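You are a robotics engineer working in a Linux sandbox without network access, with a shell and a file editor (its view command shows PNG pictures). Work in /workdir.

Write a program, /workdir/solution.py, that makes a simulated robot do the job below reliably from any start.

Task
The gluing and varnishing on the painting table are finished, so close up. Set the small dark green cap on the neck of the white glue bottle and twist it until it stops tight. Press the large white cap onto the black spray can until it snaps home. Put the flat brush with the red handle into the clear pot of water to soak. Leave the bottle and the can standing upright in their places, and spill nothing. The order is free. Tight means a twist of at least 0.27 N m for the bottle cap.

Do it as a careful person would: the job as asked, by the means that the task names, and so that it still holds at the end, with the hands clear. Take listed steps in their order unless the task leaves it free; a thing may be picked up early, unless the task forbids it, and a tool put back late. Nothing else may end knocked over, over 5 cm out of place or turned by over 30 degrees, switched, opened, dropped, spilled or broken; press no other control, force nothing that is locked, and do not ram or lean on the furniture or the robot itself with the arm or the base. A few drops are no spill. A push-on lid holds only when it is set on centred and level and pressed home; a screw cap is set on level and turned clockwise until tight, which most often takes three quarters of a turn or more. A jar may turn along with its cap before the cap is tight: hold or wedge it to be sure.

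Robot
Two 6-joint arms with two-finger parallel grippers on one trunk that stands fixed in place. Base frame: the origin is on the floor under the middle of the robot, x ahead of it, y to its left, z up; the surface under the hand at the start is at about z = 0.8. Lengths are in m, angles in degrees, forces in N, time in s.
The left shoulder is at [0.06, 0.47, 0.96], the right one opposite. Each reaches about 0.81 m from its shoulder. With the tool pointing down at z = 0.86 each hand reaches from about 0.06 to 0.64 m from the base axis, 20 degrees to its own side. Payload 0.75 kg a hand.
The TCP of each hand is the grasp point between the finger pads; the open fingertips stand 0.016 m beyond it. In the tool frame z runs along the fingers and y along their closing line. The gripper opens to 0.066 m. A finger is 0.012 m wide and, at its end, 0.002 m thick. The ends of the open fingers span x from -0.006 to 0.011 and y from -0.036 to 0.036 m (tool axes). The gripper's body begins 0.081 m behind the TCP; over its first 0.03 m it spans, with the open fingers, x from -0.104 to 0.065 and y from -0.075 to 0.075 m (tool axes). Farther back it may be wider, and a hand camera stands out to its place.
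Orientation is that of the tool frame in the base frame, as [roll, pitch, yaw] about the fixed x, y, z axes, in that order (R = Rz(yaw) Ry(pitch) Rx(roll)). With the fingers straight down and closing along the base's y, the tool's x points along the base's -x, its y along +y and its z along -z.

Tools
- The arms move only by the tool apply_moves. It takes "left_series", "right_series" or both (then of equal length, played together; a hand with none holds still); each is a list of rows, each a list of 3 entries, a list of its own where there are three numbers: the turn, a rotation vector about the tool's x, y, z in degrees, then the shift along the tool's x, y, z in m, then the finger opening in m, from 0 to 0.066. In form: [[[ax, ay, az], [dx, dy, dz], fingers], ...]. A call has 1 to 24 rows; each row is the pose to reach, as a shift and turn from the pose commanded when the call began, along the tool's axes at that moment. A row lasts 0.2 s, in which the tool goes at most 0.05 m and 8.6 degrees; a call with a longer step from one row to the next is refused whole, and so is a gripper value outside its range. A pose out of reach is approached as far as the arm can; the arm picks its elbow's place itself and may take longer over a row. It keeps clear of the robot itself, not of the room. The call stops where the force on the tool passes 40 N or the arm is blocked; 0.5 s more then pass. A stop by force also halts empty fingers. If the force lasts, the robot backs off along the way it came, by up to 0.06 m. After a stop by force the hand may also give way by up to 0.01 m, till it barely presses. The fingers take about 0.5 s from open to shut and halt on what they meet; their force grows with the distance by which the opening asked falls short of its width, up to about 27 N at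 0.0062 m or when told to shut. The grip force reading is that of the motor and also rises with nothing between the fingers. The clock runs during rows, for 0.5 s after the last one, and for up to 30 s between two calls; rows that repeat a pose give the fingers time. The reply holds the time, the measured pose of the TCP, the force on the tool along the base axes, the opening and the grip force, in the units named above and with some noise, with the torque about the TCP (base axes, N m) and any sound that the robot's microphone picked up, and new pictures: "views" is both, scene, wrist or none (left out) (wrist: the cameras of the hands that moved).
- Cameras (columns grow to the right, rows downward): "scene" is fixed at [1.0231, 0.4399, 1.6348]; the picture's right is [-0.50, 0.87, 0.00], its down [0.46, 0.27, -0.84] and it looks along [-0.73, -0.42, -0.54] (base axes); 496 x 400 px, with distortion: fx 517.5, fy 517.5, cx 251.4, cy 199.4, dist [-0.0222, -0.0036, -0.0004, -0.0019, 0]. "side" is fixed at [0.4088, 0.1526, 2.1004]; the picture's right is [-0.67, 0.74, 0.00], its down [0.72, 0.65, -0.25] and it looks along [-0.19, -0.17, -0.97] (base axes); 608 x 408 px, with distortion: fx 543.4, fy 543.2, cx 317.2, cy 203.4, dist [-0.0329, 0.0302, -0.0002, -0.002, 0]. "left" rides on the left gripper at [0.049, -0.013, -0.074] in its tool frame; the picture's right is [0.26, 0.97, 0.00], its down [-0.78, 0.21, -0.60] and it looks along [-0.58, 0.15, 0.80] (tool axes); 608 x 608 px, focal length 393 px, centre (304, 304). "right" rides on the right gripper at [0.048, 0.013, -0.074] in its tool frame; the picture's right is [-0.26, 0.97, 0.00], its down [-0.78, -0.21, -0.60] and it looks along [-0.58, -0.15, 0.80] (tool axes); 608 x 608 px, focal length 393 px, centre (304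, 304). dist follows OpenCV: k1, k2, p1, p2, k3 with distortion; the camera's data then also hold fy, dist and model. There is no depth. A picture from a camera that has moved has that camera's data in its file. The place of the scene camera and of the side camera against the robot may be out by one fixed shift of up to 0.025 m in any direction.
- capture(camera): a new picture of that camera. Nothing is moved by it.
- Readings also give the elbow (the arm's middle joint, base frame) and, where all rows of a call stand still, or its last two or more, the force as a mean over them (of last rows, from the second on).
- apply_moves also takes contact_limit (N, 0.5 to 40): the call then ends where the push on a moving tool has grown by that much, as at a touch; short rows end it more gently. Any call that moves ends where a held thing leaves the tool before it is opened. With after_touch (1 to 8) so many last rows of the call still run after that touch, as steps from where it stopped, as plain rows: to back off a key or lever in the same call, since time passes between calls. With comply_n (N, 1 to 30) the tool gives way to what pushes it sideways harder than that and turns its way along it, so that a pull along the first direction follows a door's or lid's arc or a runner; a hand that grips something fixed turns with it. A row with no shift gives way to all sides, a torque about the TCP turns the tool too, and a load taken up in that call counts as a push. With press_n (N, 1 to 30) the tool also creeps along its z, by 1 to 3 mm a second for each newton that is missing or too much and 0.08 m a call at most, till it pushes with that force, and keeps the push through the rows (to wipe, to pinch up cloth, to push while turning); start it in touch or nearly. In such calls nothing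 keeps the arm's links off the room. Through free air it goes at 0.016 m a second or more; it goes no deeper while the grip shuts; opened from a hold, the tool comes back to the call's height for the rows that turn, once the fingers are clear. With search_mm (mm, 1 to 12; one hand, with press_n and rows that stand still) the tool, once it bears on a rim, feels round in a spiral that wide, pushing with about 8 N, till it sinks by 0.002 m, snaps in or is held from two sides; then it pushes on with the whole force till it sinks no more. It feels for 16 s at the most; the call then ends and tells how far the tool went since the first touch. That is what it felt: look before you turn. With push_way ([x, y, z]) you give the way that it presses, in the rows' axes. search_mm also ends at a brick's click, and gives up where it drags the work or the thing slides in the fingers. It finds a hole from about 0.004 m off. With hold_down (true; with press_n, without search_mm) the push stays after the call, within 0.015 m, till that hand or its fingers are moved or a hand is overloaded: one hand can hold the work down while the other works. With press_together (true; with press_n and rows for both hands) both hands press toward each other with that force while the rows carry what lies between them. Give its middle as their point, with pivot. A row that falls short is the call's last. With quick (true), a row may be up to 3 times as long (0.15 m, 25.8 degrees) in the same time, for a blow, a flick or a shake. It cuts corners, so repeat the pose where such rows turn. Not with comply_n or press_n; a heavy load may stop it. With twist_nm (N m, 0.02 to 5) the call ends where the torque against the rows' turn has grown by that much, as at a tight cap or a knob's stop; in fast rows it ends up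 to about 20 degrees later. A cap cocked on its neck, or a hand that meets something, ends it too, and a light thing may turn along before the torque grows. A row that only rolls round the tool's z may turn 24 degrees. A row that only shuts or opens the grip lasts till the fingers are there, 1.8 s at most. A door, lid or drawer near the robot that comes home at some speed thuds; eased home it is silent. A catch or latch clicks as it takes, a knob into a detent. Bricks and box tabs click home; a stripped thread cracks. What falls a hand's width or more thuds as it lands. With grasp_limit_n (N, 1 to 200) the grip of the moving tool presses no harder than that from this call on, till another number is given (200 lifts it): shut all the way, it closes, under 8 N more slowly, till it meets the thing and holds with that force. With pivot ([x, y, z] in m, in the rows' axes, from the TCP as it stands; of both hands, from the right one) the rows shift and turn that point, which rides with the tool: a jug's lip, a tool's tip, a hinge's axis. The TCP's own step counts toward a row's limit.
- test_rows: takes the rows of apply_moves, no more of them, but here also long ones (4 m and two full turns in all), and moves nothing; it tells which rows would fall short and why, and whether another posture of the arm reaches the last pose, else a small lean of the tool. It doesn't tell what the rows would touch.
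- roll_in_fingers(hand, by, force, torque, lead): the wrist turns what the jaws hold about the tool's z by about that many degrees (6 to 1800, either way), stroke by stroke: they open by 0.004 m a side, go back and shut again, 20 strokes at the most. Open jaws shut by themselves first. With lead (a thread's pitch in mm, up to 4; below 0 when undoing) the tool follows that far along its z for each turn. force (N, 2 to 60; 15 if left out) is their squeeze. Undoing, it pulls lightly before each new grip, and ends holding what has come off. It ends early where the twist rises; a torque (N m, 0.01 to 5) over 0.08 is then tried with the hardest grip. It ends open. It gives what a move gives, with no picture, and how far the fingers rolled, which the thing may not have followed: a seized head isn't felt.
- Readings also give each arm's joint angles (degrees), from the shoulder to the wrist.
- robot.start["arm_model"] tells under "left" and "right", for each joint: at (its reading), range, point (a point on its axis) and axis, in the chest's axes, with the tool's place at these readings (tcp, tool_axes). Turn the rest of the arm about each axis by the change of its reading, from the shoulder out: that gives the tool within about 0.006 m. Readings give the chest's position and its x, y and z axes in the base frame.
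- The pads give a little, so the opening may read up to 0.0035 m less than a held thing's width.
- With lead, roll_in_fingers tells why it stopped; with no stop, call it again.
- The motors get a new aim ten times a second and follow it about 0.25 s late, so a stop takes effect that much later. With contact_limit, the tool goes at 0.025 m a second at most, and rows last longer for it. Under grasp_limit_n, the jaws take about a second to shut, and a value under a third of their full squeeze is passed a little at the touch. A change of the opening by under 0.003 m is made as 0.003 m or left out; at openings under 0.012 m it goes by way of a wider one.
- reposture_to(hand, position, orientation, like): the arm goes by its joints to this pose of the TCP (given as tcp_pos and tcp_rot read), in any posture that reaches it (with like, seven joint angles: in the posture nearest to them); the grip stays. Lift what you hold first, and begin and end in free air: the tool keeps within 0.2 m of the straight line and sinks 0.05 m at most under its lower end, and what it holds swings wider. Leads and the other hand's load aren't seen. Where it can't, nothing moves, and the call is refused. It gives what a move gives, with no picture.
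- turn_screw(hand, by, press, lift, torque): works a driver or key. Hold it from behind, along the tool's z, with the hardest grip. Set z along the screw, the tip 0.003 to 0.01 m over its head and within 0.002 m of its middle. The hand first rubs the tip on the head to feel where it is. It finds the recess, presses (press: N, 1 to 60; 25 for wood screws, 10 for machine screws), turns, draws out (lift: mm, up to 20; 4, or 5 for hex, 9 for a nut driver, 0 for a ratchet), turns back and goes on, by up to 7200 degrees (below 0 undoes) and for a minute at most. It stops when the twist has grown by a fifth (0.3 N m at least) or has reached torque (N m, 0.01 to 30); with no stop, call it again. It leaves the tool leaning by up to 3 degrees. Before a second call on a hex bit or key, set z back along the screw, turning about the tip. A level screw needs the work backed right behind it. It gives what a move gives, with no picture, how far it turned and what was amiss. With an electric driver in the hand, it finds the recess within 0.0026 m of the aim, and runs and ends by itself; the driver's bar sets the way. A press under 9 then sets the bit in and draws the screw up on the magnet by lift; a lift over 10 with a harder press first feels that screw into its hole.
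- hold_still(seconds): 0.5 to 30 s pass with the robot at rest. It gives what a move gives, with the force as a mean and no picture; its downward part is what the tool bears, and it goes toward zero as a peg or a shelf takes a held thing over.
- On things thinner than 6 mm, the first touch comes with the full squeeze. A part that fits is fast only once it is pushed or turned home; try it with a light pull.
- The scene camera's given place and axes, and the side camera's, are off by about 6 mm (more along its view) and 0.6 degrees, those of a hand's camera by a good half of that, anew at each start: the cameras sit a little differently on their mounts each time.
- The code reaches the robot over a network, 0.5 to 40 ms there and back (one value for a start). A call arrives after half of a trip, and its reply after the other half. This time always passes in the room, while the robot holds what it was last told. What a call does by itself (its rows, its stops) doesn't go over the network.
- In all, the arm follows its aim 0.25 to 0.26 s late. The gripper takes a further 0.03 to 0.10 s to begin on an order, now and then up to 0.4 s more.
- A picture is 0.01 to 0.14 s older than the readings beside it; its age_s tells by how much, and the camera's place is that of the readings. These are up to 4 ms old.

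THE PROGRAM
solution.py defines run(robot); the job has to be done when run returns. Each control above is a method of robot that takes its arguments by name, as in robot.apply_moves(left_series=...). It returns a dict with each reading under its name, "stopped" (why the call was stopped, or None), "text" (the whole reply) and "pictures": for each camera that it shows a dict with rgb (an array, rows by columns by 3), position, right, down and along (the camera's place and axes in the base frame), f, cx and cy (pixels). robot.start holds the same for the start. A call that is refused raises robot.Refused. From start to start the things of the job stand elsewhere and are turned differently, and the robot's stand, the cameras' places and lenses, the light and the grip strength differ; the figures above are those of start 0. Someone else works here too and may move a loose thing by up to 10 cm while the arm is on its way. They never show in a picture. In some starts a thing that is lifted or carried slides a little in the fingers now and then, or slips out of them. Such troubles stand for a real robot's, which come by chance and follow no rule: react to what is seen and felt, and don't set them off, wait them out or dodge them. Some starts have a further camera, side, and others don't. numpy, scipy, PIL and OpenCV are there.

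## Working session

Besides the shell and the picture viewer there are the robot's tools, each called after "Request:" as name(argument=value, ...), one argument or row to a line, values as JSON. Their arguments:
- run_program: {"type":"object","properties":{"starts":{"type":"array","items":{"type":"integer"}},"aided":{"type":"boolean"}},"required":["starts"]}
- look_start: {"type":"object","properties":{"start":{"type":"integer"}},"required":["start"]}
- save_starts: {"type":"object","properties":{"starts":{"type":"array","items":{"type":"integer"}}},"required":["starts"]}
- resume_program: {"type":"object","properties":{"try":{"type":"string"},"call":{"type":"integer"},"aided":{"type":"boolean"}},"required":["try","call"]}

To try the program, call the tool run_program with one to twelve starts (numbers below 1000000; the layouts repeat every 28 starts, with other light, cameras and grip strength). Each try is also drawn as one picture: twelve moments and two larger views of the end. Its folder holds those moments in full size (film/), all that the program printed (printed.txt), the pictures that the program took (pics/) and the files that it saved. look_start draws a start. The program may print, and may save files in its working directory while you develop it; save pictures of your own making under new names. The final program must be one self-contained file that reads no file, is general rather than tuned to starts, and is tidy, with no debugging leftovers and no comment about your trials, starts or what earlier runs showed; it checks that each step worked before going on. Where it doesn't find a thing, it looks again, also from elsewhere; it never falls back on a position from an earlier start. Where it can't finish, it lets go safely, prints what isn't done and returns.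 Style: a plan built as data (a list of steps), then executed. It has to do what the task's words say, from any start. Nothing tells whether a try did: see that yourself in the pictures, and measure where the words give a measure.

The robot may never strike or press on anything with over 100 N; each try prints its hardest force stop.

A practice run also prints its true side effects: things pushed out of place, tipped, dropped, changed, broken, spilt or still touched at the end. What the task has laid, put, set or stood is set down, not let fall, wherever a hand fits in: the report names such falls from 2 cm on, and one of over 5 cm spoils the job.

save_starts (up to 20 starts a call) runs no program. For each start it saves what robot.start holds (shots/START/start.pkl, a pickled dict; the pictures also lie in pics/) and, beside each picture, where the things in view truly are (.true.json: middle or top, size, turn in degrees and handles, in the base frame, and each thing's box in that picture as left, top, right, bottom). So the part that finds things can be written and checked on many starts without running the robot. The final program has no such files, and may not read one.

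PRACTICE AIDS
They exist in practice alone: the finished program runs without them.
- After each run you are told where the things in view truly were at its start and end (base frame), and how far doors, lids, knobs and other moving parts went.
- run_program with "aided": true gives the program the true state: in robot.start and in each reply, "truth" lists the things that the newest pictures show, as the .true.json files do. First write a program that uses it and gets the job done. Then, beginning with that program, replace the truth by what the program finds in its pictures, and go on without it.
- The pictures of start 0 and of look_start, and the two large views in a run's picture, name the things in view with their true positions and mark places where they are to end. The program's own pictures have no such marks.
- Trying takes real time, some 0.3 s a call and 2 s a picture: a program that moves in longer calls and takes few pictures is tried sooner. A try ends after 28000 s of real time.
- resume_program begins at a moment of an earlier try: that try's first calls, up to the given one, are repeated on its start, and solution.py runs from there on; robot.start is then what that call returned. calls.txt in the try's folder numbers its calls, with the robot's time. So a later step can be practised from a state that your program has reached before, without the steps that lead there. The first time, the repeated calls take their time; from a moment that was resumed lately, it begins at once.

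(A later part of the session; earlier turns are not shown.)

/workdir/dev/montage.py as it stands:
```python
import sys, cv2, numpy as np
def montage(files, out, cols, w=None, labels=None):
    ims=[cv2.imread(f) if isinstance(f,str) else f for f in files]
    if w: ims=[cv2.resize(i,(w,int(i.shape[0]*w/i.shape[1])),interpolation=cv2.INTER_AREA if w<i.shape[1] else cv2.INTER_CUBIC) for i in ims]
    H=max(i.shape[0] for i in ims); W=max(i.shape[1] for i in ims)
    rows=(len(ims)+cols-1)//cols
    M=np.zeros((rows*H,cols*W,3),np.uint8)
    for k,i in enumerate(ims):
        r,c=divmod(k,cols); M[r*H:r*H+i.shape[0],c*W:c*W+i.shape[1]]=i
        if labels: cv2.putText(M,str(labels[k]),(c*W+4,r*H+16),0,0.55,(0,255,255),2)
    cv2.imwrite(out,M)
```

```bash
cd /workdir/dev; cat src/7_job.py src/8_plan.py
```

```text
# ---------------------------------------------------------------- the job

CAN_RIM, CAP_SEAT, CAP_TIGHT = 0.189, 0.148, 0.143  # heights of the caps' lower edges when they are on
CAP_GRIP = 0.02  # the tool's height over the bottle cap's lower edge
BRUSH_LEANS = (20, 25, 12)
WRIST_BENT_BACK = [0, 0, 0, 0, -40, 0]
STROKE = 288  # how far the wrist rolls in one go
TIGHT = 0.27  # N m
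SPOT_SHIFTS = sorted((np.array([x, y, 0]) * 0.02 for x in range(-13, 8) for y in range(-13, 11)),
                     key=np.linalg.norm)


def from_above(arm, point, tilts=(0,)):
    """Ways for a hand to come down on a point: their costs and tool axes."""
    outward = bearing(point - arm.shoulder)
    return [(2e-4 * tilt + 4e-5 * abs(angle), pointing(outward + angle, tilt))
            for tilt in tilts for angle in range(-150, 151, 10)]


def brush_grasps(places, tilts):
    """Grasps across the lying brush, in its own frame, with their costs."""
    return [(2e-4 * abs(tilt - 25) + 0.1 * abs(x - places[0]),
             Pose([x, 0, Brush.height / 2], pointing(0, tilt, roll)) @ Pose(-PAD_TIP))
            for x in places for tilt in tilts for roll in (0, 180)]


def leaning_brush(lean, ahead, height):
    """The pose, in a pot's frame, of a brush that leans back with its tip so far ahead of the middle."""
    R = turn('y', 90 - lean)
    return Pose([ahead, 0, height] - R @ Brush.TIP, R)


def placing(arm, R, point):
    """The tool pose, with axes close to R, at which the held thing stands level on a point."""
    R = swing(R @ arm.hold.axis, UP) @ R
    return Pose(point - R @ arm.hold.p, R)


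def backward(pose):
    """The level direction of the hand's camera side."""
    return unit(np.cross(pose.R[:, 1], -UP))


class Job(Scene):
    def __init__(self, robot):
        super().__init__(robot)
        self.can, self.can_cap, self.bottle, self.bottle_cap, self.pot, self.brush = (
            self.things[name] for name in ('can', 'can cap', 'bottle', 'bottle cap', 'pot', 'brush'))
        self.twister = None  # the arm that screws the bottle cap on
        self.is_tight = False

    # Moving a thing to where there is room to work on it

    def is_on_table(self, thing, shift):
        """Whether a thing can be shifted so without coming close to the table's edge."""
        return shift[0] >= min(0, self.table_edge + 0.015 - self.cloud(thing)[:, 0].min())

    def low_way(self, arm, thing, spot):
        """Shifts that take a thing to a spot, just above the table."""
        obstacles, shift = self.obstacles(arm, thing), (spot - thing.pose.p) * [1, 1, 0]
        cloud = thing.pose(thing.shape.points[::3])
        room = min(0.012, 0.8 * obstacles.gaps(cloud).min())
        for height, bend in ((0.012, 0), (0.012, 0.05), (0.012, -0.05), (0.04, 0),
                             (0.012, 0.1), (0.012, -0.1)):
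            middle = shift / 2 + bend * unit(np.cross(UP, shift))
            way = [height * UP, height * UP + middle, height * UP + shift, shift]
            if (self.is_on_table(thing, np.minimum(middle, shift))
                    and obstacles.gaps(cloud + polyline(way, 0.01)[0][:, None]).min() > room):
                return way
        raise Trouble(f'there is no clear way for the {thing.name}')

    def plan_carry(self, arm, thing, spot):
        """A grasp with which the brush or the bottle can be carried to a spot."""
        if thing is self.brush:
            grasps = [(cost, thing.pose @ grasp)
                      for cost, grasp in brush_grasps((-0.05, 0.015, 0.045), range(-40, 41, 20))]
        else:
            top = thing.pose.p + UP * (thing.shape.height - 0.007)
            grasps = [(cost, Pose(top, R) @ Pose(-PAD_END))
                      for cost, R in from_above(arm, top, (0, 12, 24, 36, 48))]
        way = [0.025 * UP, 0 * UP, *self.low_way(arm, thing, spot)]
        options = [(cost, [grasp.shifted(shift) for shift in way]) for cost, grasp in grasps]
        move = self.obstacles(arm, thing, opening=SMALL_OPENING).choose(options)
        return replace(move, poses=move.poses[:2])

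    def carry(self, arm, thing, spot):
        self.pick_up(arm, thing, lambda: self.plan_carry(arm, thing, spot), SMALL_OPENING, 0.012)
        thing.home = thing.home or thing.pose
        for shift in self.low_way(arm, thing, spot)[:-1]:
            arm.reach(thing.pose.shifted(shift) @ arm.hold.inverse(), 0.4)
        thing.pose = Pose([*spot[:2], thing.pose.p[2]], thing.pose.R)
        self.set_down(arm)
        self.confirm(arm, thing)

    def make_room(self, thing, suits):
        """Unless suits(room) holds where a thing is, carry it to the nearest spot where it does."""
        here = thing.pose
        arm = self.nearest_arm(here.p)

        def will_do(shift, room):
            thing.pose = here.shifted(shift)
            suitable, thing.pose = suits(room), here
            with suppress(Trouble):
                return suitable and (not shift.any() or self.plan_carry(arm, thing, here.p + shift))

        for room, farthest in ((0.012, 0), (0.018, 0.15), (0.014, 0.3), (LEAST_ROOM, 0.3)):
            for shift in SPOT_SHIFTS:
                if (np.linalg.norm(shift) <= farthest and self.is_on_table(thing, shift)
                        and will_do(shift, room)):
                    if shift.any():
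                        self.carry(arm, thing, here.p + shift)
                    return
        raise Trouble(f'there is no spot with room to work on the {thing.name}')

    # Both caps

    def offer_cap(self, arm, vessel, height):
        """Bring the held cap, level and centred, down to a height on its vessel."""
        def plan():
            tilt = turn('y', np.degrees(np.arcsin(arm.hold.axis[0])))
            points = [vessel.pose.p + UP * z for z in (vessel.shape.height + 0.015, height)]
            options = [(cost, [placing(arm, R @ tilt, point) for point in points])
                       for cost, R in from_above(arm, vessel.pose.p)]
            return self.obstacles(arm, vessel).choose(options)

        self.deliver(arm, vessel, plan)

    @staticmethod
    def depth(arm, vessel):
        """The height of the held cap's lower edge on its vessel."""
        return (arm.pose @ arm.hold).p[2] - vessel.pose.p[2]

    def leave_cap(self, arm, vessel, height):
        """Let go of the cap and see that it stays on. It is part of the vessel from then on."""
        cap, place = arm.held, arm.held.pose
        capped = vessel.shape.with_cap(cap.shape, height)
        arm.press(1, 5)
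        self.let_go(arm)
        del self.things[cap.name]
        view = self.snap(arm)
        if self.presence(vessel, view, capped) < max(SEEN, self.presence(vessel, view, vessel.shape)):
            self.things[cap.name], cap.pose = cap, place
            raise Trouble(f'the {cap.name} did not stay on')
        vessel.shape, cap.on_table = capped, False

    # The spray can

    def take_can_cap(self):
        """The cap is nearly as wide as the jaws, so they sweep onto it from the side."""
        arm, cap = self.nearest_arm(self.can_cap.pose.p), self.can_cap
        over_can = self.can.pose.p + UP * 0.33
        for tilt in range(0, 61, 10):
            posture = arm.solve(Pose(over_can, pointing(bearing(over_can - arm.shoulder), tilt)))
            if posture is not None and arm.at_ease(posture):
                break

        def plan():
            point, options = cap.pose.p + UP * 0.042, []
            for cost, R in from_above(arm, point, [tilt, tilt + 15, tilt + 30]):
                grasp = Pose(point, R) @ Pose(-PAD_MIDDLE)
                beside = grasp.shifted(0.03 * backward(grasp))
                options.append((cost, [beside.shifted(0.04 * UP), beside, grasp]))
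            return self.obstacles(arm, cap, opening=FULLY_OPEN).choose(options)

        self.pick_up(arm, cap, plan, FULLY_OPEN)

    def press_can_cap(self):
        arm = self.bearer(self.can_cap)
        self.offer_cap(arm, self.can, CAN_RIM + 0.008)
        arm.press_until(lambda: 'snap' in arm.report or self.depth(arm, self.can) < CAN_RIM - 0.012,
                        range(2, 25, 2))
        if 'snap' not in arm.report:
            raise Trouble('the can cap did not snap home')
        self.leave_cap(arm, self.can, CAN_RIM)

    # The brush

    def plan_dip(self, arm, hold, leans=BRUSH_LEANS, step=5):
        """The brush goes in at the pot's middle and ends leaning away from the hand."""
        pot, options = self.pot, []
        for angle, lean in product(range(-150, 151, step), leans):
            frame = Pose(pot.pose.p, turn('z', bearing(arm.shoulder - pot.pose.p) + angle))
            stances = (leaning_brush(lean, 0, pot.shape.height + 0.02),
                       leaning_brush(lean, (lean - 5) / 1000, 0.011))
            options.append((6e-5 * abs(angle) + 1e-3 * abs(lean - leans[0]),
                            [frame @ stance @ hold.inverse() for stance in stances]))
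        return self.obstacles(arm, self.brush, opening=SMALL_OPENING).choose(options)

    def dipping_grasps(self, arm):
        """The grasps on the handle with which this arm can dip the brush."""
        options = []
        for cost, grasp in brush_grasps((-0.05, -0.065), range(0, 51, 10)):
            with suppress(Trouble):
                room = self.plan_dip(arm, grasp.inverse(), BRUSH_LEANS[:1], 15).room
                options.append((cost + max(AMPLE_ROOM - room, 0), grasp))
        return options

    def take_brush(self):
        brush, grasps = self.brush, {arm: self.dipping_grasps(arm) for arm in self.arms}

        def plan(arm, room=LEAST_ROOM):
            options = [(cost, [(brush.pose @ grasp).shifted(0.025 * UP), brush.pose @ grasp])
                       for cost, grasp in grasps[arm]]
            return self.obstacles(arm, brush, opening=SMALL_OPENING).choose(options, least=room)

        def best_arm(room):
            scores = {}
            for arm in self.arms:
                with suppress(Trouble):
                    scores[arm] = plan(arm, room).score
            return max(scores, key=scores.get, default=None)

        self.make_room(brush, best_arm)
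        arm = best_arm(LEAST_ROOM) or self.nearest_arm(brush.pose.p)
        self.pick_up(arm, brush, lambda: plan(arm), SMALL_OPENING, 0.04)

    def dip_brush(self):
        arm, brush = self.bearer(self.brush), self.brush
        self.deliver(arm, self.pot, lambda: self.plan_dip(arm, arm.hold))
        self.let_go(arm, 0.06)
        frame = Pose(self.pot.pose.p, turn('z', bearing(brush.pose.R[:, 0])))
        view, spread = self.snap(arm), np.array([0.003, 0.003, 0.002, 2, 2, 12])
        pose, support = track(brush.shape, frame, spread, view, leaning_brush(31, 0.036, 0.006))
        if support < GLIMPSED or not brush.shape.has_colour([view], pose):
            raise Trouble('the brush does not stand in the pot')
        brush.pose, brush.on_table = pose, False

    # The glue bottle

    def plan_cap_grasp(self, arm):
        point = self.bottle_cap.pose.p + UP * CAP_GRIP
        options = [(cost, [Pose(point + 0.02 * UP, R), Pose(point, R)])
                   for cost, R in from_above(arm, point)]
        return self.obstacles(arm, self.bottle_cap, opening=SMALL_OPENING).choose(options)

    def plan_side_grasp(self, arm, least=LEAST_ROOM):
        point, options = self.bottle.pose.p + UP * 0.078, []
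        for angle in range(-40, 41, 8):
            grasp = Pose(point, pointing(bearing(point - arm.shoulder) + angle, 82))
            grasp = grasp @ Pose(-PAD_MIDDLE + [0, 0, 0.004])
            options.append((1e-4 * abs(angle), [grasp @ Pose([0, 0, -0.06]), grasp]))
        obstacles = self.obstacles(arm, self.bottle, self.bottle_cap, opening=FULLY_OPEN)
        return obstacles.choose(options, WRIST_BENT_BACK, least)

    def plan_screwing(self, arm):
        """Come down on the cap with the wrist wound up and with room for a whole stroke."""
        point = self.bottle.pose.p + UP * (CAP_SEAT + CAP_GRIP)
        R = pointing(bearing(point - arm.shoulder), 0, -STROKE / 2 - 6)
        poses = [Pose(point + 0.025 * UP, R)] + [Pose(point, R @ turn('z', roll))
                                                 for roll in np.linspace(0, STROKE + 12, 4)]
        move = self.obstacles(arm, self.bottle, opening=SMALL_OPENING).choose([(0, poses)])
        return replace(move, poses=poses[:2])

    def bring_bottle(self):
        """Have the bottle stand where one hand can hold it while the other screws the cap on."""
        arm = self.twister = self.nearest_arm(self.bottle.pose.p)

        def suits(room):
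            with suppress(Trouble):
                self.plan_side_grasp(self.partner(arm), room)
                return self.plan_screwing(arm).room > room and (
                    not self.bottle_cap.on_table or self.plan_cap_grasp(arm).room > room)

        self.make_room(self.bottle, suits)

    def take_bottle_cap(self):
        arm = self.twister
        self.pick_up(arm, self.bottle_cap, lambda: self.plan_cap_grasp(arm), SMALL_OPENING)

    def set_bottle_cap(self):
        arm, bottle = self.twister, self.bottle
        self.offer_cap(arm, bottle, bottle.shape.height + 0.003)

        def is_seated():
            return self.depth(arm, bottle) < CAP_SEAT + 0.004

        if not arm.press_until(is_seated, (2, 3, 4, 5)):
            arm.press(5, 12, search_mm=4)
        if not is_seated():
            raise Trouble('the bottle cap did not slip over the neck')
        self.leave_cap(arm, bottle, CAP_SEAT)

    def hold_bottle(self):
        arm = self.partner(self.twister)
        self.close_on(arm, self.bottle, lambda: self.plan_side_grasp(arm), FULLY_OPEN)

    def screw_bottle_cap(self):
        """Turn the cap stroke by stroke until it is tight. The pads slip before the thread can suffer."""
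        arm, twists = self.twister, []
        self.close_on(arm, self.bottle, lambda: self.plan_screwing(arm), SMALL_OPENING)
        start = arm.pose
        for stroke in range(1, 6):
            for _ in range(8):
                arm.press(5, 4, arm.clockwise(STROKE / 8))
                if self.partner(arm).is_empty():
                    raise Trouble('the bottle gave way while its cap was turned')
                twists.append(arm.moment[2])
                friction = min(np.median(twists), 0.15)
                if twists[-1] - friction > TIGHT + 0.05:
                    arm.press(5, 3, arm.clockwise(12))
                    self.bottle.shape = SHAPES['bottle'].with_cap(SHAPES['bottle cap'], CAP_TIGHT)
                    self.is_tight = True
                    return
            arm.jaws(SMALL_OPENING)
            arm.roll(-STROKE)
            arm.reach(start.shifted(-0.002 * min(stroke, 2) * UP), 0.3, 0.001)
            arm.jaws(0.0)
        raise Trouble('the bottle cap did not get tight')

    def release_bottle(self):
        self.let_go(self.twister)
        self.let_go(self.partner(self.twister), 0.07)
        self.confirm(self.twister, self.bottle)

    def return_bottle(self):
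        if self.bottle.home and has_moved(self.bottle.home, self.bottle.pose, 0.015):
            if not (self.is_tight or self.bottle_cap.on_table):
                raise Trouble('the bottle cannot be carried by a loose cap')
            self.park(self.partner(self.twister))
            self.carry(self.twister, self.bottle, self.bottle.home.p)


# ---------------------------------------------------------------- the plan

@dataclass
class Task:
    goal: str
    things: list  # whose places have to be known
    steps: list
    after: str = ''  # a goal that has to be reached first


SURVEYED, CAP_SET = 'survey the table', 'set the green cap on the glue bottle'
HANDS_CLEAR = Task('take the hands clear', [], [Job.park])
PLAN = [
    Task(SURVEYED, [], [Job.survey]),
    Task('press the white cap onto the spray can', ['can', 'can cap'],
         [Job.take_can_cap, Job.press_can_cap], after=SURVEYED),
    HANDS_CLEAR,
    Task('put the brush into the pot', ['pot', 'brush'], [Job.take_brush, Job.dip_brush], after=SURVEYED),
    HANDS_CLEAR,
    Task(CAP_SET, ['bottle', 'bottle cap'],
         [Job.bring_bottle, Job.take_bottle_cap, Job.set_bottle_cap], after=SURVEYED),
    Task('twist the green cap tight', ['bottle'],
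         [Job.hold_bottle, Job.screw_bottle_cap, Job.release_bottle], after=CAP_SET),
    Task('put the glue bottle back in its place', ['bottle'], [Job.return_bottle], after=SURVEYED),
    HANDS_CLEAR,
]
ATTEMPTS = 4


def carry_out(job, task):
    """Run a task's steps. After trouble, empty the hands, look at the table afresh and begin again."""
    things = [job.things[name] for name in task.things]
    for attempt in range(ATTEMPTS):
        try:
            if things and (attempt or not all(thing.pose for thing in things)):
                job.search(things)
            for step in task.steps:
                step(job)
            return True
        except (Trouble, job.robot.Refused) as trouble:
            print(f'Trouble while trying to {task.goal}: {trouble}.')
        try:
            job.make_safe()
        except (Trouble, job.robot.Refused) as trouble:
            print(f'Trouble while backing off: {trouble}.')
    return False


def run(robot):
    job, undone = Job(robot), []
    for task in PLAN:
        if task.after in undone or not carry_out(job, task):
            undone.append(task.goal)
    print('Not done: ' + '; '.join(undone) + '.' if undone else 'The painting table is closed up.')
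```

```bash
cd /workdir/dev; cat src/3_vision.py src/4_calibration.py; cat dbg.py full.py rep.py
```

```text
# ---------------------------------------------------------------- pictures

class View:
    """A picture from a hand camera, placed by the arm's calibration."""

    def __init__(self, arm, picture):
        self.arm, self.opening = arm, arm.width
        self.rgb = picture['rgb']
        self.image = cv2.GaussianBlur(self.rgb.astype(np.float32), (0, 0), 0.8)
        self.focal, self.centre = picture['f'], np.array([picture['cx'], picture['cy']]) - 0.5
        tool = camera_pose(picture) @ arm.camera_as_read.inverse()
        self.reading = arm.sharpen(arm.reading, tool)
        self.free = np.ones(self.rgb.shape[:2], np.uint8)  # pixels that the hand does not cover

    @property
    def tool(self):
        return self.arm.frames(self.reading + self.arm.offsets)[0]

    @property
    def pose(self):
        return self.tool @ self.arm.camera

    def project(self, points, frame=Pose()):
        """Pixels of points that are given in a frame."""
        local = (self.pose.inverse() @ frame)(points)
        return local[..., :2] / np.maximum(local[..., 2:], 0.01) * self.focal + self.centre

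    def rays(self, pixels):
        """Unit directions through pixels, in the camera's axes."""
        return unit(np.c_[(pixels - self.centre) / self.focal, np.ones(len(pixels))])

    def cover(self, points, frame):
        """Rule out the part of the picture that a convex body hides."""
        points = points[(self.pose.inverse() @ frame)(points)[:, 2] > 0.005]
        if len(points):
            hull = cv2.convexHull(self.project(points, frame).clip(-5000, 5000).astype(np.int32))
            cv2.fillConvexPoly(self.free, hull, 0)
            cv2.polylines(self.free, [hull], True, 0, 8)

    def cover_fingers(self, opening=None):
        self.free = np.ones_like(self.free)
        for finger in both_fingers(FINGER[FINGER[:, 2] > -0.06], opening or self.opening):
            self.cover(finger, self.tool)

    def look_up(self, image, pixels):
        """An image's values at pixels; 0 beyond its border."""
        column, row = np.moveaxis(np.rint(pixels).astype(int), -1, 0)
        inside = (column > 2) & (row > 2) & (column < image.shape[1] - 3) & (row < image.shape[0] - 3)
        return (image[row * inside, column * inside].T * inside.T).T

    def grain(self):
        """The direction of the edges round each pixel, as doubled angles."""
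        field = edge_directions(self.image, 4) * self.free
        return cv2.GaussianBlur(field.real, (0, 0), 3) + 1j * cv2.GaussianBlur(field.imag, (0, 0), 3)

    def trace(self, outline, pose):
        """The points of an outline that are in sight, with their pixels and normals."""
        points, tangents = outline((pose.inverse() @ self.pose).p)
        pixels = self.project(points, pose)
        normals = unit(self.project(points + 1e-4 * tangents, pose) - pixels)[:, ::-1] * [1, -1]
        seen = self.look_up(self.free, pixels) > 0
        return points[seen], pixels[seen], normals[seen]

    def edges(self, pixels, normals, reach):
        """Distance along each normal to the best edge within reach, and that edge's contrast.

        Only edges that run square to the normal count.
        """
        steps = np.arange(-reach - 2, reach + 3)
        lines = pixels[:, None] + normals[:, None] * steps[:, None]
        sideways = normals[:, None, ::-1] * [1, -1]
        profiles = np.array([cv2.remap(self.image, (lines + k * sideways).astype(np.float32), None,
                                       cv2.INTER_LINEAR, borderMode=cv2.BORDER_REPLICATE)
                             for k in (-1.5, 0, 1.5)])
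        slope = np.linalg.norm((profiles[:, :, 2:] - profiles[:, :, :-2]).mean(0), axis=2)
        skew = np.linalg.norm(profiles[2] - profiles[0], axis=2)[:, 2:-2] / 1.5
        before, here, after = slope[:, :-2], slope[:, 1:-1], slope[:, 2:]
        peaks = ((here >= before) & (here >= after) & (skew < 0.45 * here)) * here
        peaks = peaks * self.look_up(self.free, lines[:, 2:-2])
        best = np.argmax(np.sqrt(peaks) * np.exp(-0.5 * (steps[2:-2] / reach) ** 2), axis=1)
        a, b, c, contrast = (v[np.arange(len(best)), best] for v in (before, here, after, peaks))
        return best - reach + (c - a) / np.maximum(4 * b - 2 * a - 2 * c, 1e-6), contrast


def edge_directions(image, faint):
    """Each pixel's edge normal as a doubled angle; edges that are much over faint count in full."""
    root = np.sqrt(image)
    slope = cv2.Sobel(root, -1, 1, 0) + 1j * cv2.Sobel(root, -1, 0, 1)
    return (slope ** 2).sum(2) / ((np.abs(slope) ** 2).sum(2) + faint)


def fit_outline(outline, place, x, views, reaches):
    """Move a model until its outline lies on the edges in the views.

    outline(eye) gives points and tangents in the model's frame; place(x) gives the model's pose
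    for x, in standard deviations. Returns the pose and the share of the outline that has an edge.
    """
    pose, support = place(x), 0.0
    for reach in reaches:
        nearby = [place(x + d) for d in np.eye(len(x)) * 1e-3]
        gaps, slopes, hits = [], [], []
        for view in views:
            points, pixels, normals = view.trace(outline, pose)
            if len(points) < 8:
                continue
            gap, contrast = view.edges(pixels, normals, reach)
            slope = np.stack([((view.project(points, other) - pixels) * normals).sum(1) / 1e-3
                              for other in nearby], 1)
            gaps.append(gap[contrast > 4])
            slopes.append(slope[contrast > 4])
            distance = np.linalg.norm(pose(points) - view.pose.p, axis=1)
            hits.extend((contrast > 4) & (np.abs(gap) < np.maximum(1.2, 4e-4 * view.focal / distance)))
        if not hits:
            return pose, 0.0
        gaps, slopes, start = np.concatenate(gaps), np.vstack(slopes), x
        for scale in (1.0, 0.6, 0.4):
            x = robust_step(x, slopes @ (x - start) - gaps, slopes, scale * reach, 1 + reach / 3)
        pose, support = place(x), np.sum(hits) / max(len(hits), 50)
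    return pose, support


def polyline(corners, spacing):
    """Points and tangents along a chain of corners."""
    pieces = []
    for a, b in zip(corners, corners[1:]):
        count = int(np.linalg.norm(b - a) / spacing) + 1
        share = (np.arange(count)[:, None] + 0.5) / count
        pieces.append(np.c_[a + share * (b - a), np.tile(unit(b - a), (count, 1))])
    pieces = np.vstack(pieces)
    return pieces[:, :3], pieces[:, 3:]


# ---------------------------------------------------------------- calibration

def calibrate_camera(arm, views):
    """Find the camera's place on the hand from the open fingers, which stay sharp in a mean picture."""
    mean = copy(views[0])
    mean.image, mean.free = np.mean([v.image for v in views], 0), np.ones_like(mean.free)
    sides = [polyline(corners, 0.0012) for corners in both_fingers(FINGER_OUTLINE, FULLY_OPEN)]
    outline = [np.vstack(parts) for parts in zip(*sides)]
    spread = np.array([0.004, 0.004, 0.004, 0.5, 0.5, 0.5])
    camera, tool = mean.pose, mean.tool

    def fit(guess):
        def place(x):
            return camera @ camera.nudged((guess + x) * spread).inverse() @ tool
        return fit_outline(lambda eye: outline, place, np.zeros(6), [mean], (20, 12, 8, 5, 3))

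    fingers, support = best_fit(fit(sign * d) for d in np.eye(6)[:3] for sign in (1, -1))
    if support < 0.7:
        raise Trouble(f'the {arm.name} camera does not show its fingers')
    arm.camera = fingers.inverse() @ camera


def features(view):
    """Rays, descriptors and 'lies on wood' flags of a view's feature points."""
    grey = cv2.cvtColor(view.rgb, cv2.COLOR_RGB2GRAY)
    sift = cv2.SIFT_create(1500, contrastThreshold=0.012, enable_precise_upscale=True)
    keys, descriptors = sift.detectAndCompute(grey, view.free)
    if len(keys) < 2:
        return np.zeros((2, 3)), np.zeros((2, 128)), np.zeros(2, bool)
    pixels = np.array([key.pt for key in keys])
    red, _, blue = cv2.blur(view.image, (11, 11))[tuple(pixels[:, ::-1].astype(int).T)].T
    return (view.rays(pixels), np.sqrt(descriptors / descriptors.sum(1, keepdims=True)),
            (red > 1.15 * blue) & (red > 70))


def match(a, b):
    """Index pairs of descriptors that are clearly each other's best match."""
    likeness = a @ b.T
    best = likeness.argmax(1)
    second, first = np.partition(likeness, -2, axis=1)[:, -2:].T
    good = (1 - first < 0.56 * (1 - second)) & (likeness.argmax(0)[best] == np.arange(len(a)))
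    return np.nonzero(good)[0], best[good]


def calibrate_joints(arms, views):
    """Find the joint offsets at which all views agree with each other and with the table's plane.

    Each camera may also lean a little about the fingertips, which the fingers alone cannot tell.
    """
    found = [features(view) for view in views]
    rows = []
    for i, j in combinations(range(len(views)), 2):
        if np.linalg.norm(views[i].pose.p - views[j].pose.p) > 0.03:
            (rays_a, a, wood_a), (rays_b, b, wood_b) = found[i], found[j]
            m, n = match(a, b)
            if len(m) >= 10:
                pairs = np.c_[np.full((len(m), 2), (i, j)), rays_a[m], rays_b[n], wood_a[m] & wood_b[n]]
                rows.append(pairs[::len(m) // 120 + 1])
    if len(rows) < len(views):
        raise Trouble('the pictures have too little in common')
    rows = np.vstack(rows)
    (first, second), wood = rows[:, :2].T.astype(int), rows[:, 8] > 0
    spread = np.array([0.7, 0.7, 0.7, 2.5, 2.5, 2.5, 0.3, 0.3])
    cameras = [arm.camera for arm in arms]

    def errors(x):
        """Pixel distances from the epipolar lines, and along them for points on the table."""
        for arm, camera, angles in zip(arms, cameras, x.reshape(2, 8) * spread):
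            arm.offsets, arm.camera = angles[:6], Pose(R=from_rotvec([*angles[6:], 0])) @ camera
        poses = [view.pose for view in views]
        p, R = np.array([c.p for c in poses]), np.array([c.R for c in poses])
        a = np.einsum('nij,nj->ni', R[first], rows[:, 2:5])
        b = np.einsum('nij,nj->ni', R[second], rows[:, 5:8])
        baseline = unit(p[second] - p[first])
        normal_a, normal_b = np.cross(baseline, a), np.cross(baseline, b)
        across = (normal_a * b).sum(1) / np.sqrt((normal_a ** 2 + normal_b ** 2).sum(1))
        hits = p[first] + a * ((TABLE - p[first, 2]) / np.minimum(a[:, 2], -0.05))[:, None]
        along = (np.cross(unit(hits - p[second]), b) * unit(normal_b)).sum(1)
        return np.r_[across, 0.7 * along[wood]] * views[0].focal

    x = np.zeros(16)
    for scale in (32, 24, 16, 12, 8, 6, 4, 3, 2, 1.4, 1, 0.7, 0.5, 0.5, 0.5):
        x = robust_step(x, *jacobian(errors, x), scale, max(scale, 1.5))
    if np.mean(np.abs(errors(x)[:len(rows)]) < 1) < 0.4:
        raise Trouble('the pictures do not agree with each other')


"""dev hooks: logs estimates against the truth, checkpoints"""
import robo,pickle,os,time,traceback,numpy as np,cv2
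from robo import *
from harness import Proxy
NM={'bottle':'glue bottle','bottle cap':'bottle cap','can':'spray can','can cap':'spray can cap','pot':'brush pot','brush':'small brush'}
def tr(r,name):
    t=r.truth.get(NM[name]); return t and (t['centre'],t.get('yaw'),t.get('tilt'))
def hook(r):
    last={}
    bf=robo.best_fit
    def best_fit(fits):
        o=bf(fits); last['fit']=o; return o
    robo.best_fit=best_fit
    loc=Scene.locate
    def locate(s,thing,views):
        b=thing.pose; ok=loc(s,thing,views); p,sup=last['fit']; t=tr(r,thing.name)
        r.say('LOCATE',thing.name,len(views),ok,'sup',round(sup,2),'p',p and p.p,'moved',b and p and np.round((p.p-b.p)*1e3,1),'err',t and p and np.round((p.p[:2]-t[0][:2])*1e3,1))
        return ok
    Scene.locate=locate
    sp=Scene.spot
    def spot(s,thing,view):
        b=thing.pose; ok=sp(s,thing,view); p,sup=last['fit']; t=tr(r,thing.name)
        r.say('locate',thing.name,1,ok,'sup',round(sup,2),'p',p.p,'moved',np.round((p.p-b.p)*1e3,1),'err',t and np.round((p.p[:2]-t[0][:2])*1e3,1))
        overlay(r,view,thing.shape,p,'loc_'+thing.name)
        return ok
    Scene.spot=spot
    ch=Scene.check_hold
    def check_hold(s,arm,view):
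        b=arm.hold; n=arm.held.name; sh=arm.held.shape
        try: return ch(s,arm,view)
        finally:
            p,sup=last['fit']; h=view.tool.inverse()@p
            r.say('hold',n,'sup',round(sup,2),'p',np.round(h.p*1e3,1),'change',np.round((h.p-b.p)*1e3,1),np.round(to_rotvec(h.R@b.R.T),1),'w',arm.width,'truth',tr(r,n))
            overlay(r,view,sh,p,'hold_'+n)
    Scene.check_hold=check_hold
    pr=Scene.presence
    def presence(s,thing,view,shape):
        o=pr(s,thing,view,shape); r.say('presence',thing.name,'' if shape is thing.shape else 'capped',round(o,2),tr(r,thing.name)); overlay(r,view,shape,last['fit'][0],'pres_'+thing.name+'c'*(shape is not thing.shape)); return o
    Scene.presence=presence
    ps=Arm.press
    def press(s,*a,**k):
        o=ps(s,*a,**k); r.say('press',a[:2],'search' if 'search_mm' in k else '','p',s.pose.p,'F',s.force,'Mz',s.moment[2],'q6',round(s.q[5])); return o
    Arm.press=press
    def wrap(f):
        def g(J):
            r.say('=====',f.__name__,r.last['time_s']); save(r,J,False)
            try: return f(J)
            except Exception as e: r.say('!!!!!',repr(e)); raise
            finally:
                if f.__name__=='dip_brush' and 'fit' in last: r.say('brush fit',last['fit'][1],last['fit'][0].p,tr(r,'brush'))
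        return g
    for t in {id(t):t for t in PLAN}.values(): t.steps=[wrap(f) for f in t.steps]
    Scene.make_safe=wrap(Scene.make_safe)
    sn=Scene.snap
    def snap(s,arm):
        last['view']=sn(s,arm); return last['view']
    Scene.snap=snap
    re=Arm.reach
    def reach(s,goal,*a,**k):
        n=r.n; o=re(s,goal,*a,**k); e=goal.offset_to(s.pose)
        r.say('reach',s.name,goal.p,'calls',r.n-n,'err',np.round(e[:3]*1e3,1),np.round(e[3:],1),'q',np.round(s.q)); return o
    Arm.reach=reach
    rp=Arm.reposture
    def reposture(s,q):
        q0=s.q; t=r.last['time_s']
        try: rp(s,q)
        finally: r.say('reposture',s.name,np.round(q0),'->',np.round(q),'err',np.round(s.q-q,1),'dt',r.last['time_s']-t)
    Arm.reposture=reposture
    jw=Arm.jaws
    def jaws(s,o,**k):
        jw(s,o,**k); r.say('jaws',s.name,o,'->',s.width,'at',s.pose.p)
    Arm.jaws=jaws
def overlay(r,v,sh,pose,tag):
    im=v.rgb[...,::-1].copy(); im[v.free==0]=im[v.free==0]//2+np.uint8([60,0,0])
    uv=v.project(sh.outline((pose.inverse()@v.pose).p)[0],pose)
    for u in uv.clip(-1e4,1e4): cv2.circle(im,tuple(int(k) for k in np.rint(u*8)),9,(0,0,255),-1,cv2.LINE_AA,3)
    os.makedirs('ov',exist_ok=True); cv2.imwrite('ov/%03d_%s.jpg'%(r.n,tag.replace(' ','_')),im)
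def save(r,S,say=True):
    S.robot=None; an=S.angles; S.angles=None
    for x in S.arms: x.robot=None
    pickle.dump((S,r.n,r.start,r.truth),open('ck_%03d.pkl'%r.n,'wb')); S.robot=r; S.angles=an
    for x in S.arms: x.robot=r
    if say: r.say('checkpoint',r.n)
def restore(r,f):
    S,r.n,r.start,r.truth=pickle.load(open(f,'rb')); S.robot=r; S.angles=cycle(OTHER_ANGLES); next(S.angles)
    for x in S.arms: x.robot=r
    return S
def state(r,a,*names):
    r.say('   ',a.name,'p',a.pose.p,'F',a.force,'M',a.moment,'w',a.width,'q6',round(a.q[5],1),*[tr(r,n) for n in names])
def guard(r,f):
    try: f()
    except Exception: r.say(traceback.format_exc())
    r.say('END',r.last['time_s'],'grip',max(l.get('left_grasp_force',0) for l in r.log),max(l.get('right_grasp_force',0) for l in r.log))
    r.save()
import sys; sys.path.insert(0,'/workdir/dev')
import dbg,robo
def run(robot):
    robo.ATTEMPTS=2
    r=dbg.Proxy(robot); dbg.hook(r); dbg.guard(r,lambda:robo.run(r))
"""short report of dev runs"""
import sys,glob,re
for d in sorted(sum([glob.glob('/workdir/runs/'+a+'*') for a in sys.argv[1:]],[])):
    print('#####',d.split('/')[-1]); L=open(d+'/dev.txt').read().split('\n')
    for l in L:
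        m=re.search(r'sup (\S+)',l); p=re.search(r'presence .* (0\.\d+|1\.0) \(',l)
        if any(k in l for k in('!!!!!','REFUSED','Traceback','Error','END','False',' >> ','make_safe')) and 'heard: snap' not in l or (m and float(m[1])<(.45 if 'LOCATE' in l else .55)) or (p and 'capped' in l and float(p[1])<.6): print(l[:200])
    print(open(d+'/printed.txt').read().strip()[-600:])
```

```bash
cd /workdir/dev; python rep.py 029 2>&1 | cut -c1-220; ls /workdir/runs/029_start19; cat harness.py mo.py rv.py | head -150
```

```text
##### 029_start19
 78 locate brush 1 False sup 0.43 p [0.3271, -0.0612, 0.7991] moved [13.8, -0.4, 0.3] err [-28.9, -22.2]
 78 !!!!! Trouble('the brush is not where it should be')
 78 ===== make_safe 160.2
159 locate bottle 1 True sup 0.54 p [0.4825, 0.0248, 0.7998] moved [-0.1, 0.3, -0.2] err [-1.5, 3.8]
203 locate bottle 1 True sup 0.48 p [0.3794, 0.026, 0.8019] moved [-1.3, 0.1, 2.2] err [-2.6, 3.0]
207 !!!!! Trouble('the left arm cannot make the move')
207 ===== make_safe 392.7
288    >> apply_moves ['the left tool went since the first touch: [0.001, 0.0045, 0.0004]']
288 !!!!! Trouble('the bottle cap did not slip over the neck')
288 ===== make_safe 549.1
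296    >> apply_moves ['heard: thud']
298 !!!!! Trouble('the left hand has no room to work')
298 ===== make_safe 576.8
337 locate bottle 1 True sup 0.54 p [0.379, 0.0266, 0.801] moved [-1.0, 0.1, -0.0] err [-3.0, 3.6]
363 END 683.0 grip 32.8 32.6
Trouble while trying to put the brush into the pot: the brush is not where it should be.
Trouble while trying to set the green cap on the glue bottle: the left arm cannot make the move.
Trouble while trying to set the green cap on the glue bottle: the bottle cap did not slip over the neck.
Trouble while trying to put the glue bottle back in its place: the left hand has no room to work.
Not done: set the green cap on the glue bottle; twist the green cap tight.
##### 029_start33
 79 locate brush 1 False sup 0.33 p [0.3813, 0.0817, 0.803] moved [19.6, 22.2, 0.2] err [-9.7, -34.3]
 79 !!!!! Trouble('the brush is not where it should be')
 79 ===== make_safe 152.2
265 !!!!! Trouble('the right arm has no clear way')
265 ===== make_safe 446.9
338 END 582.7 grip 33.6 33.7
Trouble while trying to put the brush into the pot: the brush is not where it should be.
Trouble while trying to put the glue bottle back in its place: the right arm has no clear way.
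The painting table is closed up.
##### 029_start38
 41 locate can cap 1 True sup 0.43 p [0.3592, -0.2074, 0.8021] moved [-4.0, -0.9, 4.7] err [-0.8, 2.6]
 82 presence can capped 0.58 ([0.468, -0.185, 0.905], 36.0, 0)
102 locate pot 1 True sup 0.54 p [0.3854, 0.0888, 0.8004] moved [3.8, 2.0, -0.5] err [1.4, 2.8]
173    >> apply_moves ['the left tool went since the first touch: [0.0017, -0.0013, -0.0081]', 'stopped in row 12 (left hand): it sank and bears again, or is held from two sides; the commanded pose is
278 END 456.1 grip 26.8 26.7
The painting table is closed up.
##### 029_start42
 66 presence can capped 0.43 ([0.315, -0.205, 0.906], -5.0, 1)
 67 !!!!! Trouble('there is no spot with room to work on the brush')
 67 ===== make_safe 127.0
102 !!!!! Trouble('the right arm has no clear way')
102 ===== make_safe 229.5
122    >> apply_moves ['stopped in row 1 (left hand): the held thing left the tool; the commanded pose is now the measured one']
122 !!!!! Trouble('stopped in row 1 (left hand): the held thing left the tool; the commanded pose is now the measured one')
122 ===== make_safe 252.9
276 !!!!! Trouble('the right arm has no clear way')
276 ===== make_safe 483.9
346 END 616.0 grip 25.5 25.5
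Trouble while trying to put the brush into the pot: there is no spot with room to work on the brush.
Trouble while trying to put the brush into the pot: the right arm has no clear way.
Trouble while trying to set the green cap on the glue bottle: stopped in row 1 (left hand): the held thing left the tool; the commanded pose is now the measured one.
Trouble while trying to put the glue bottle back in its place: the right arm has no clear way.
Not done: put the brush into the pot.
##### 029_start50
118 !!!!! Trouble('the right arm has no clear way')
118 ===== make_safe 200.1
358 END 578.6 grip 26.7 26.7
Trouble while trying to put the brush into the pot: the right arm has no clear way.
The painting table is closed up.
##### 029_start52
 49 locate can cap 1 False sup 0.46 p [0.3699, -0.1415, 0.8053] moved [5.4, 14.7, 3.2] err [3.9, 2.5]
 49 !!!!! Trouble('the can cap is not where it should be')
 49 ===== make_safe 102.2
 91 locate can cap 1 True sup 0.5 p [0.3755, -0.1386, 0.8007] moved [6.4, 1.9, 0.2] err [9.5, 4.4]
124 presence can capped 0.55 ([0.448, -0.133, 0.905], 9.0, 0)
129 locate brush 1 False sup 0.39 p [0.2858, 0.1596, 0.8003] moved [8.6, -8.8, -0.6] err [13.8, 48.6]
165 !!!!! Trouble('the left hand has no room to work')
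165 ===== make_safe 327.1
313 locate bottle 1 True sup 0.52 p [0.3455, 0.1811, 0.8038] moved [-2.2, 0.1, 1.2] err [0.5, 2.1]
388 END 673.7 grip 33.5 33.4
Trouble while trying to press the white cap onto the spray can: the can cap is not where it should be.
Trouble while trying to put the brush into the pot: the left hand has no room to work.
The painting table is closed up.
calls.txt
ck_000.pkl
ck_033.pkl
ck_048.pkl
ck_069.pkl
ck_070.pkl
ck_078.pkl
ck_114.pkl
ck_130.pkl
ck_149.pkl
ck_152.pkl
ck_183.pkl
ck_198.pkl
ck_207.pkl
ck_252.pkl
ck_270.pkl
ck_288.pkl
ck_298.pkl
ck_330.pkl
ck_362.pkl
dev.txt
film
film.png
log.pkl
ov
pics
printed.txt
solution.py
import pickle,time,numpy as np
class Proxy:
    """logs every call; dev only"""
    def __init__(s,robot):
        s._r=robot; s.start=robot.start; s.Refused=robot.Refused; s.log=[]; s.n=0; s.out=open('dev.txt','w'); s.truth={}; s.last=robot.start
        s.keep('start',{},robot.start)
    def say(s,*a):
        print('%3d'%s.n,*[np.round(x,4).tolist() if isinstance(x,np.ndarray) else round(float(x),4) if isinstance(x,float) else x for x in a],file=s.out,flush=True)
    def keep(s,name,kw,r):
        e={k:v for k,v in r.items() if k not in('pictures',)}
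        e['pictures']={c:{k:v for k,v in p.items() if k!='rgb'} for c,p in r.get('pictures',{}).items()}
        e['call']=name; e['n']=s.n; e['kw']=kw; s.log.append(e)
        for t in r.get('truth') or []: s.truth[t['name']]=t
    def save(s): pickle.dump(s.log,open('log.pkl','wb'))
    def __getattr__(s,name):
        f=getattr(s._r,name)
        def call(**kw):
            try: r=f(**kw)
            except s.Refused as e: s.say('REFUSED',name,str(e)); raise
            s.n+=1; s.keep(name,kw,r)
            if 'left_tcp_pos' in r: s.last=r
            keys=('time_s','tcp_pos','tcp_rot','wrist_force','mean force','moment','gripper_width','grasp_force','joint angles','elbow','chest','joints allow','taken','stops so far')
            x=[l for l in r['text'].split('\n') if not any(k in l.split(':')[0] for k in keys)]
            if x and name!='capture': s.say('   >>',name,x)
            return r
        return call
import sys,glob
from montage import montage
fs=[f for a in sys.argv[1:] for f in sorted(glob.glob(a))]
montage(fs,'/workdir/view/a.png',min(len(fs),3 if len(fs)<=6 else 4),w=None if len(fs)<=3 else 480 if len(fs)<=6 else 400,labels=[f.split('/')[-1][:-4] for f in fs])
"""views of a dev run, with the calibration of its checkpoint"""
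from dbg import *
import glob,json,re
from PIL import Image
def views(run,ck=None,only=None):
    run='/workdir/runs/'+run; log=pickle.load(open(run+'/log.pkl','rb'))
    J=pickle.load(open(ck or sorted(glob.glob(run+'/ck_*.pkl'))[0],'rb'))[0]
    fs=sorted(f for f in glob.glob(run+'/pics/*.png') if not f.split('/')[-1].startswith('000')); V={}; k=0
    for l in log:
        if 'left_tcp_pos' in l:
            for a in J.arms: a.read(l)
        if l['call']=='capture':
            k+=1
            if only is not None and l['n'] not in only: continue
            (c,p),=l['pictures'].items(); p=dict(p,rgb=np.array(Image.open(fs[k-1]).convert('RGB')))
            v=View(getattr(J,c),p); v.cover_fingers(); v.truth={t['name']:t for t in l.get('truth') or []}; V[l['n']]=v
    return J,V
```

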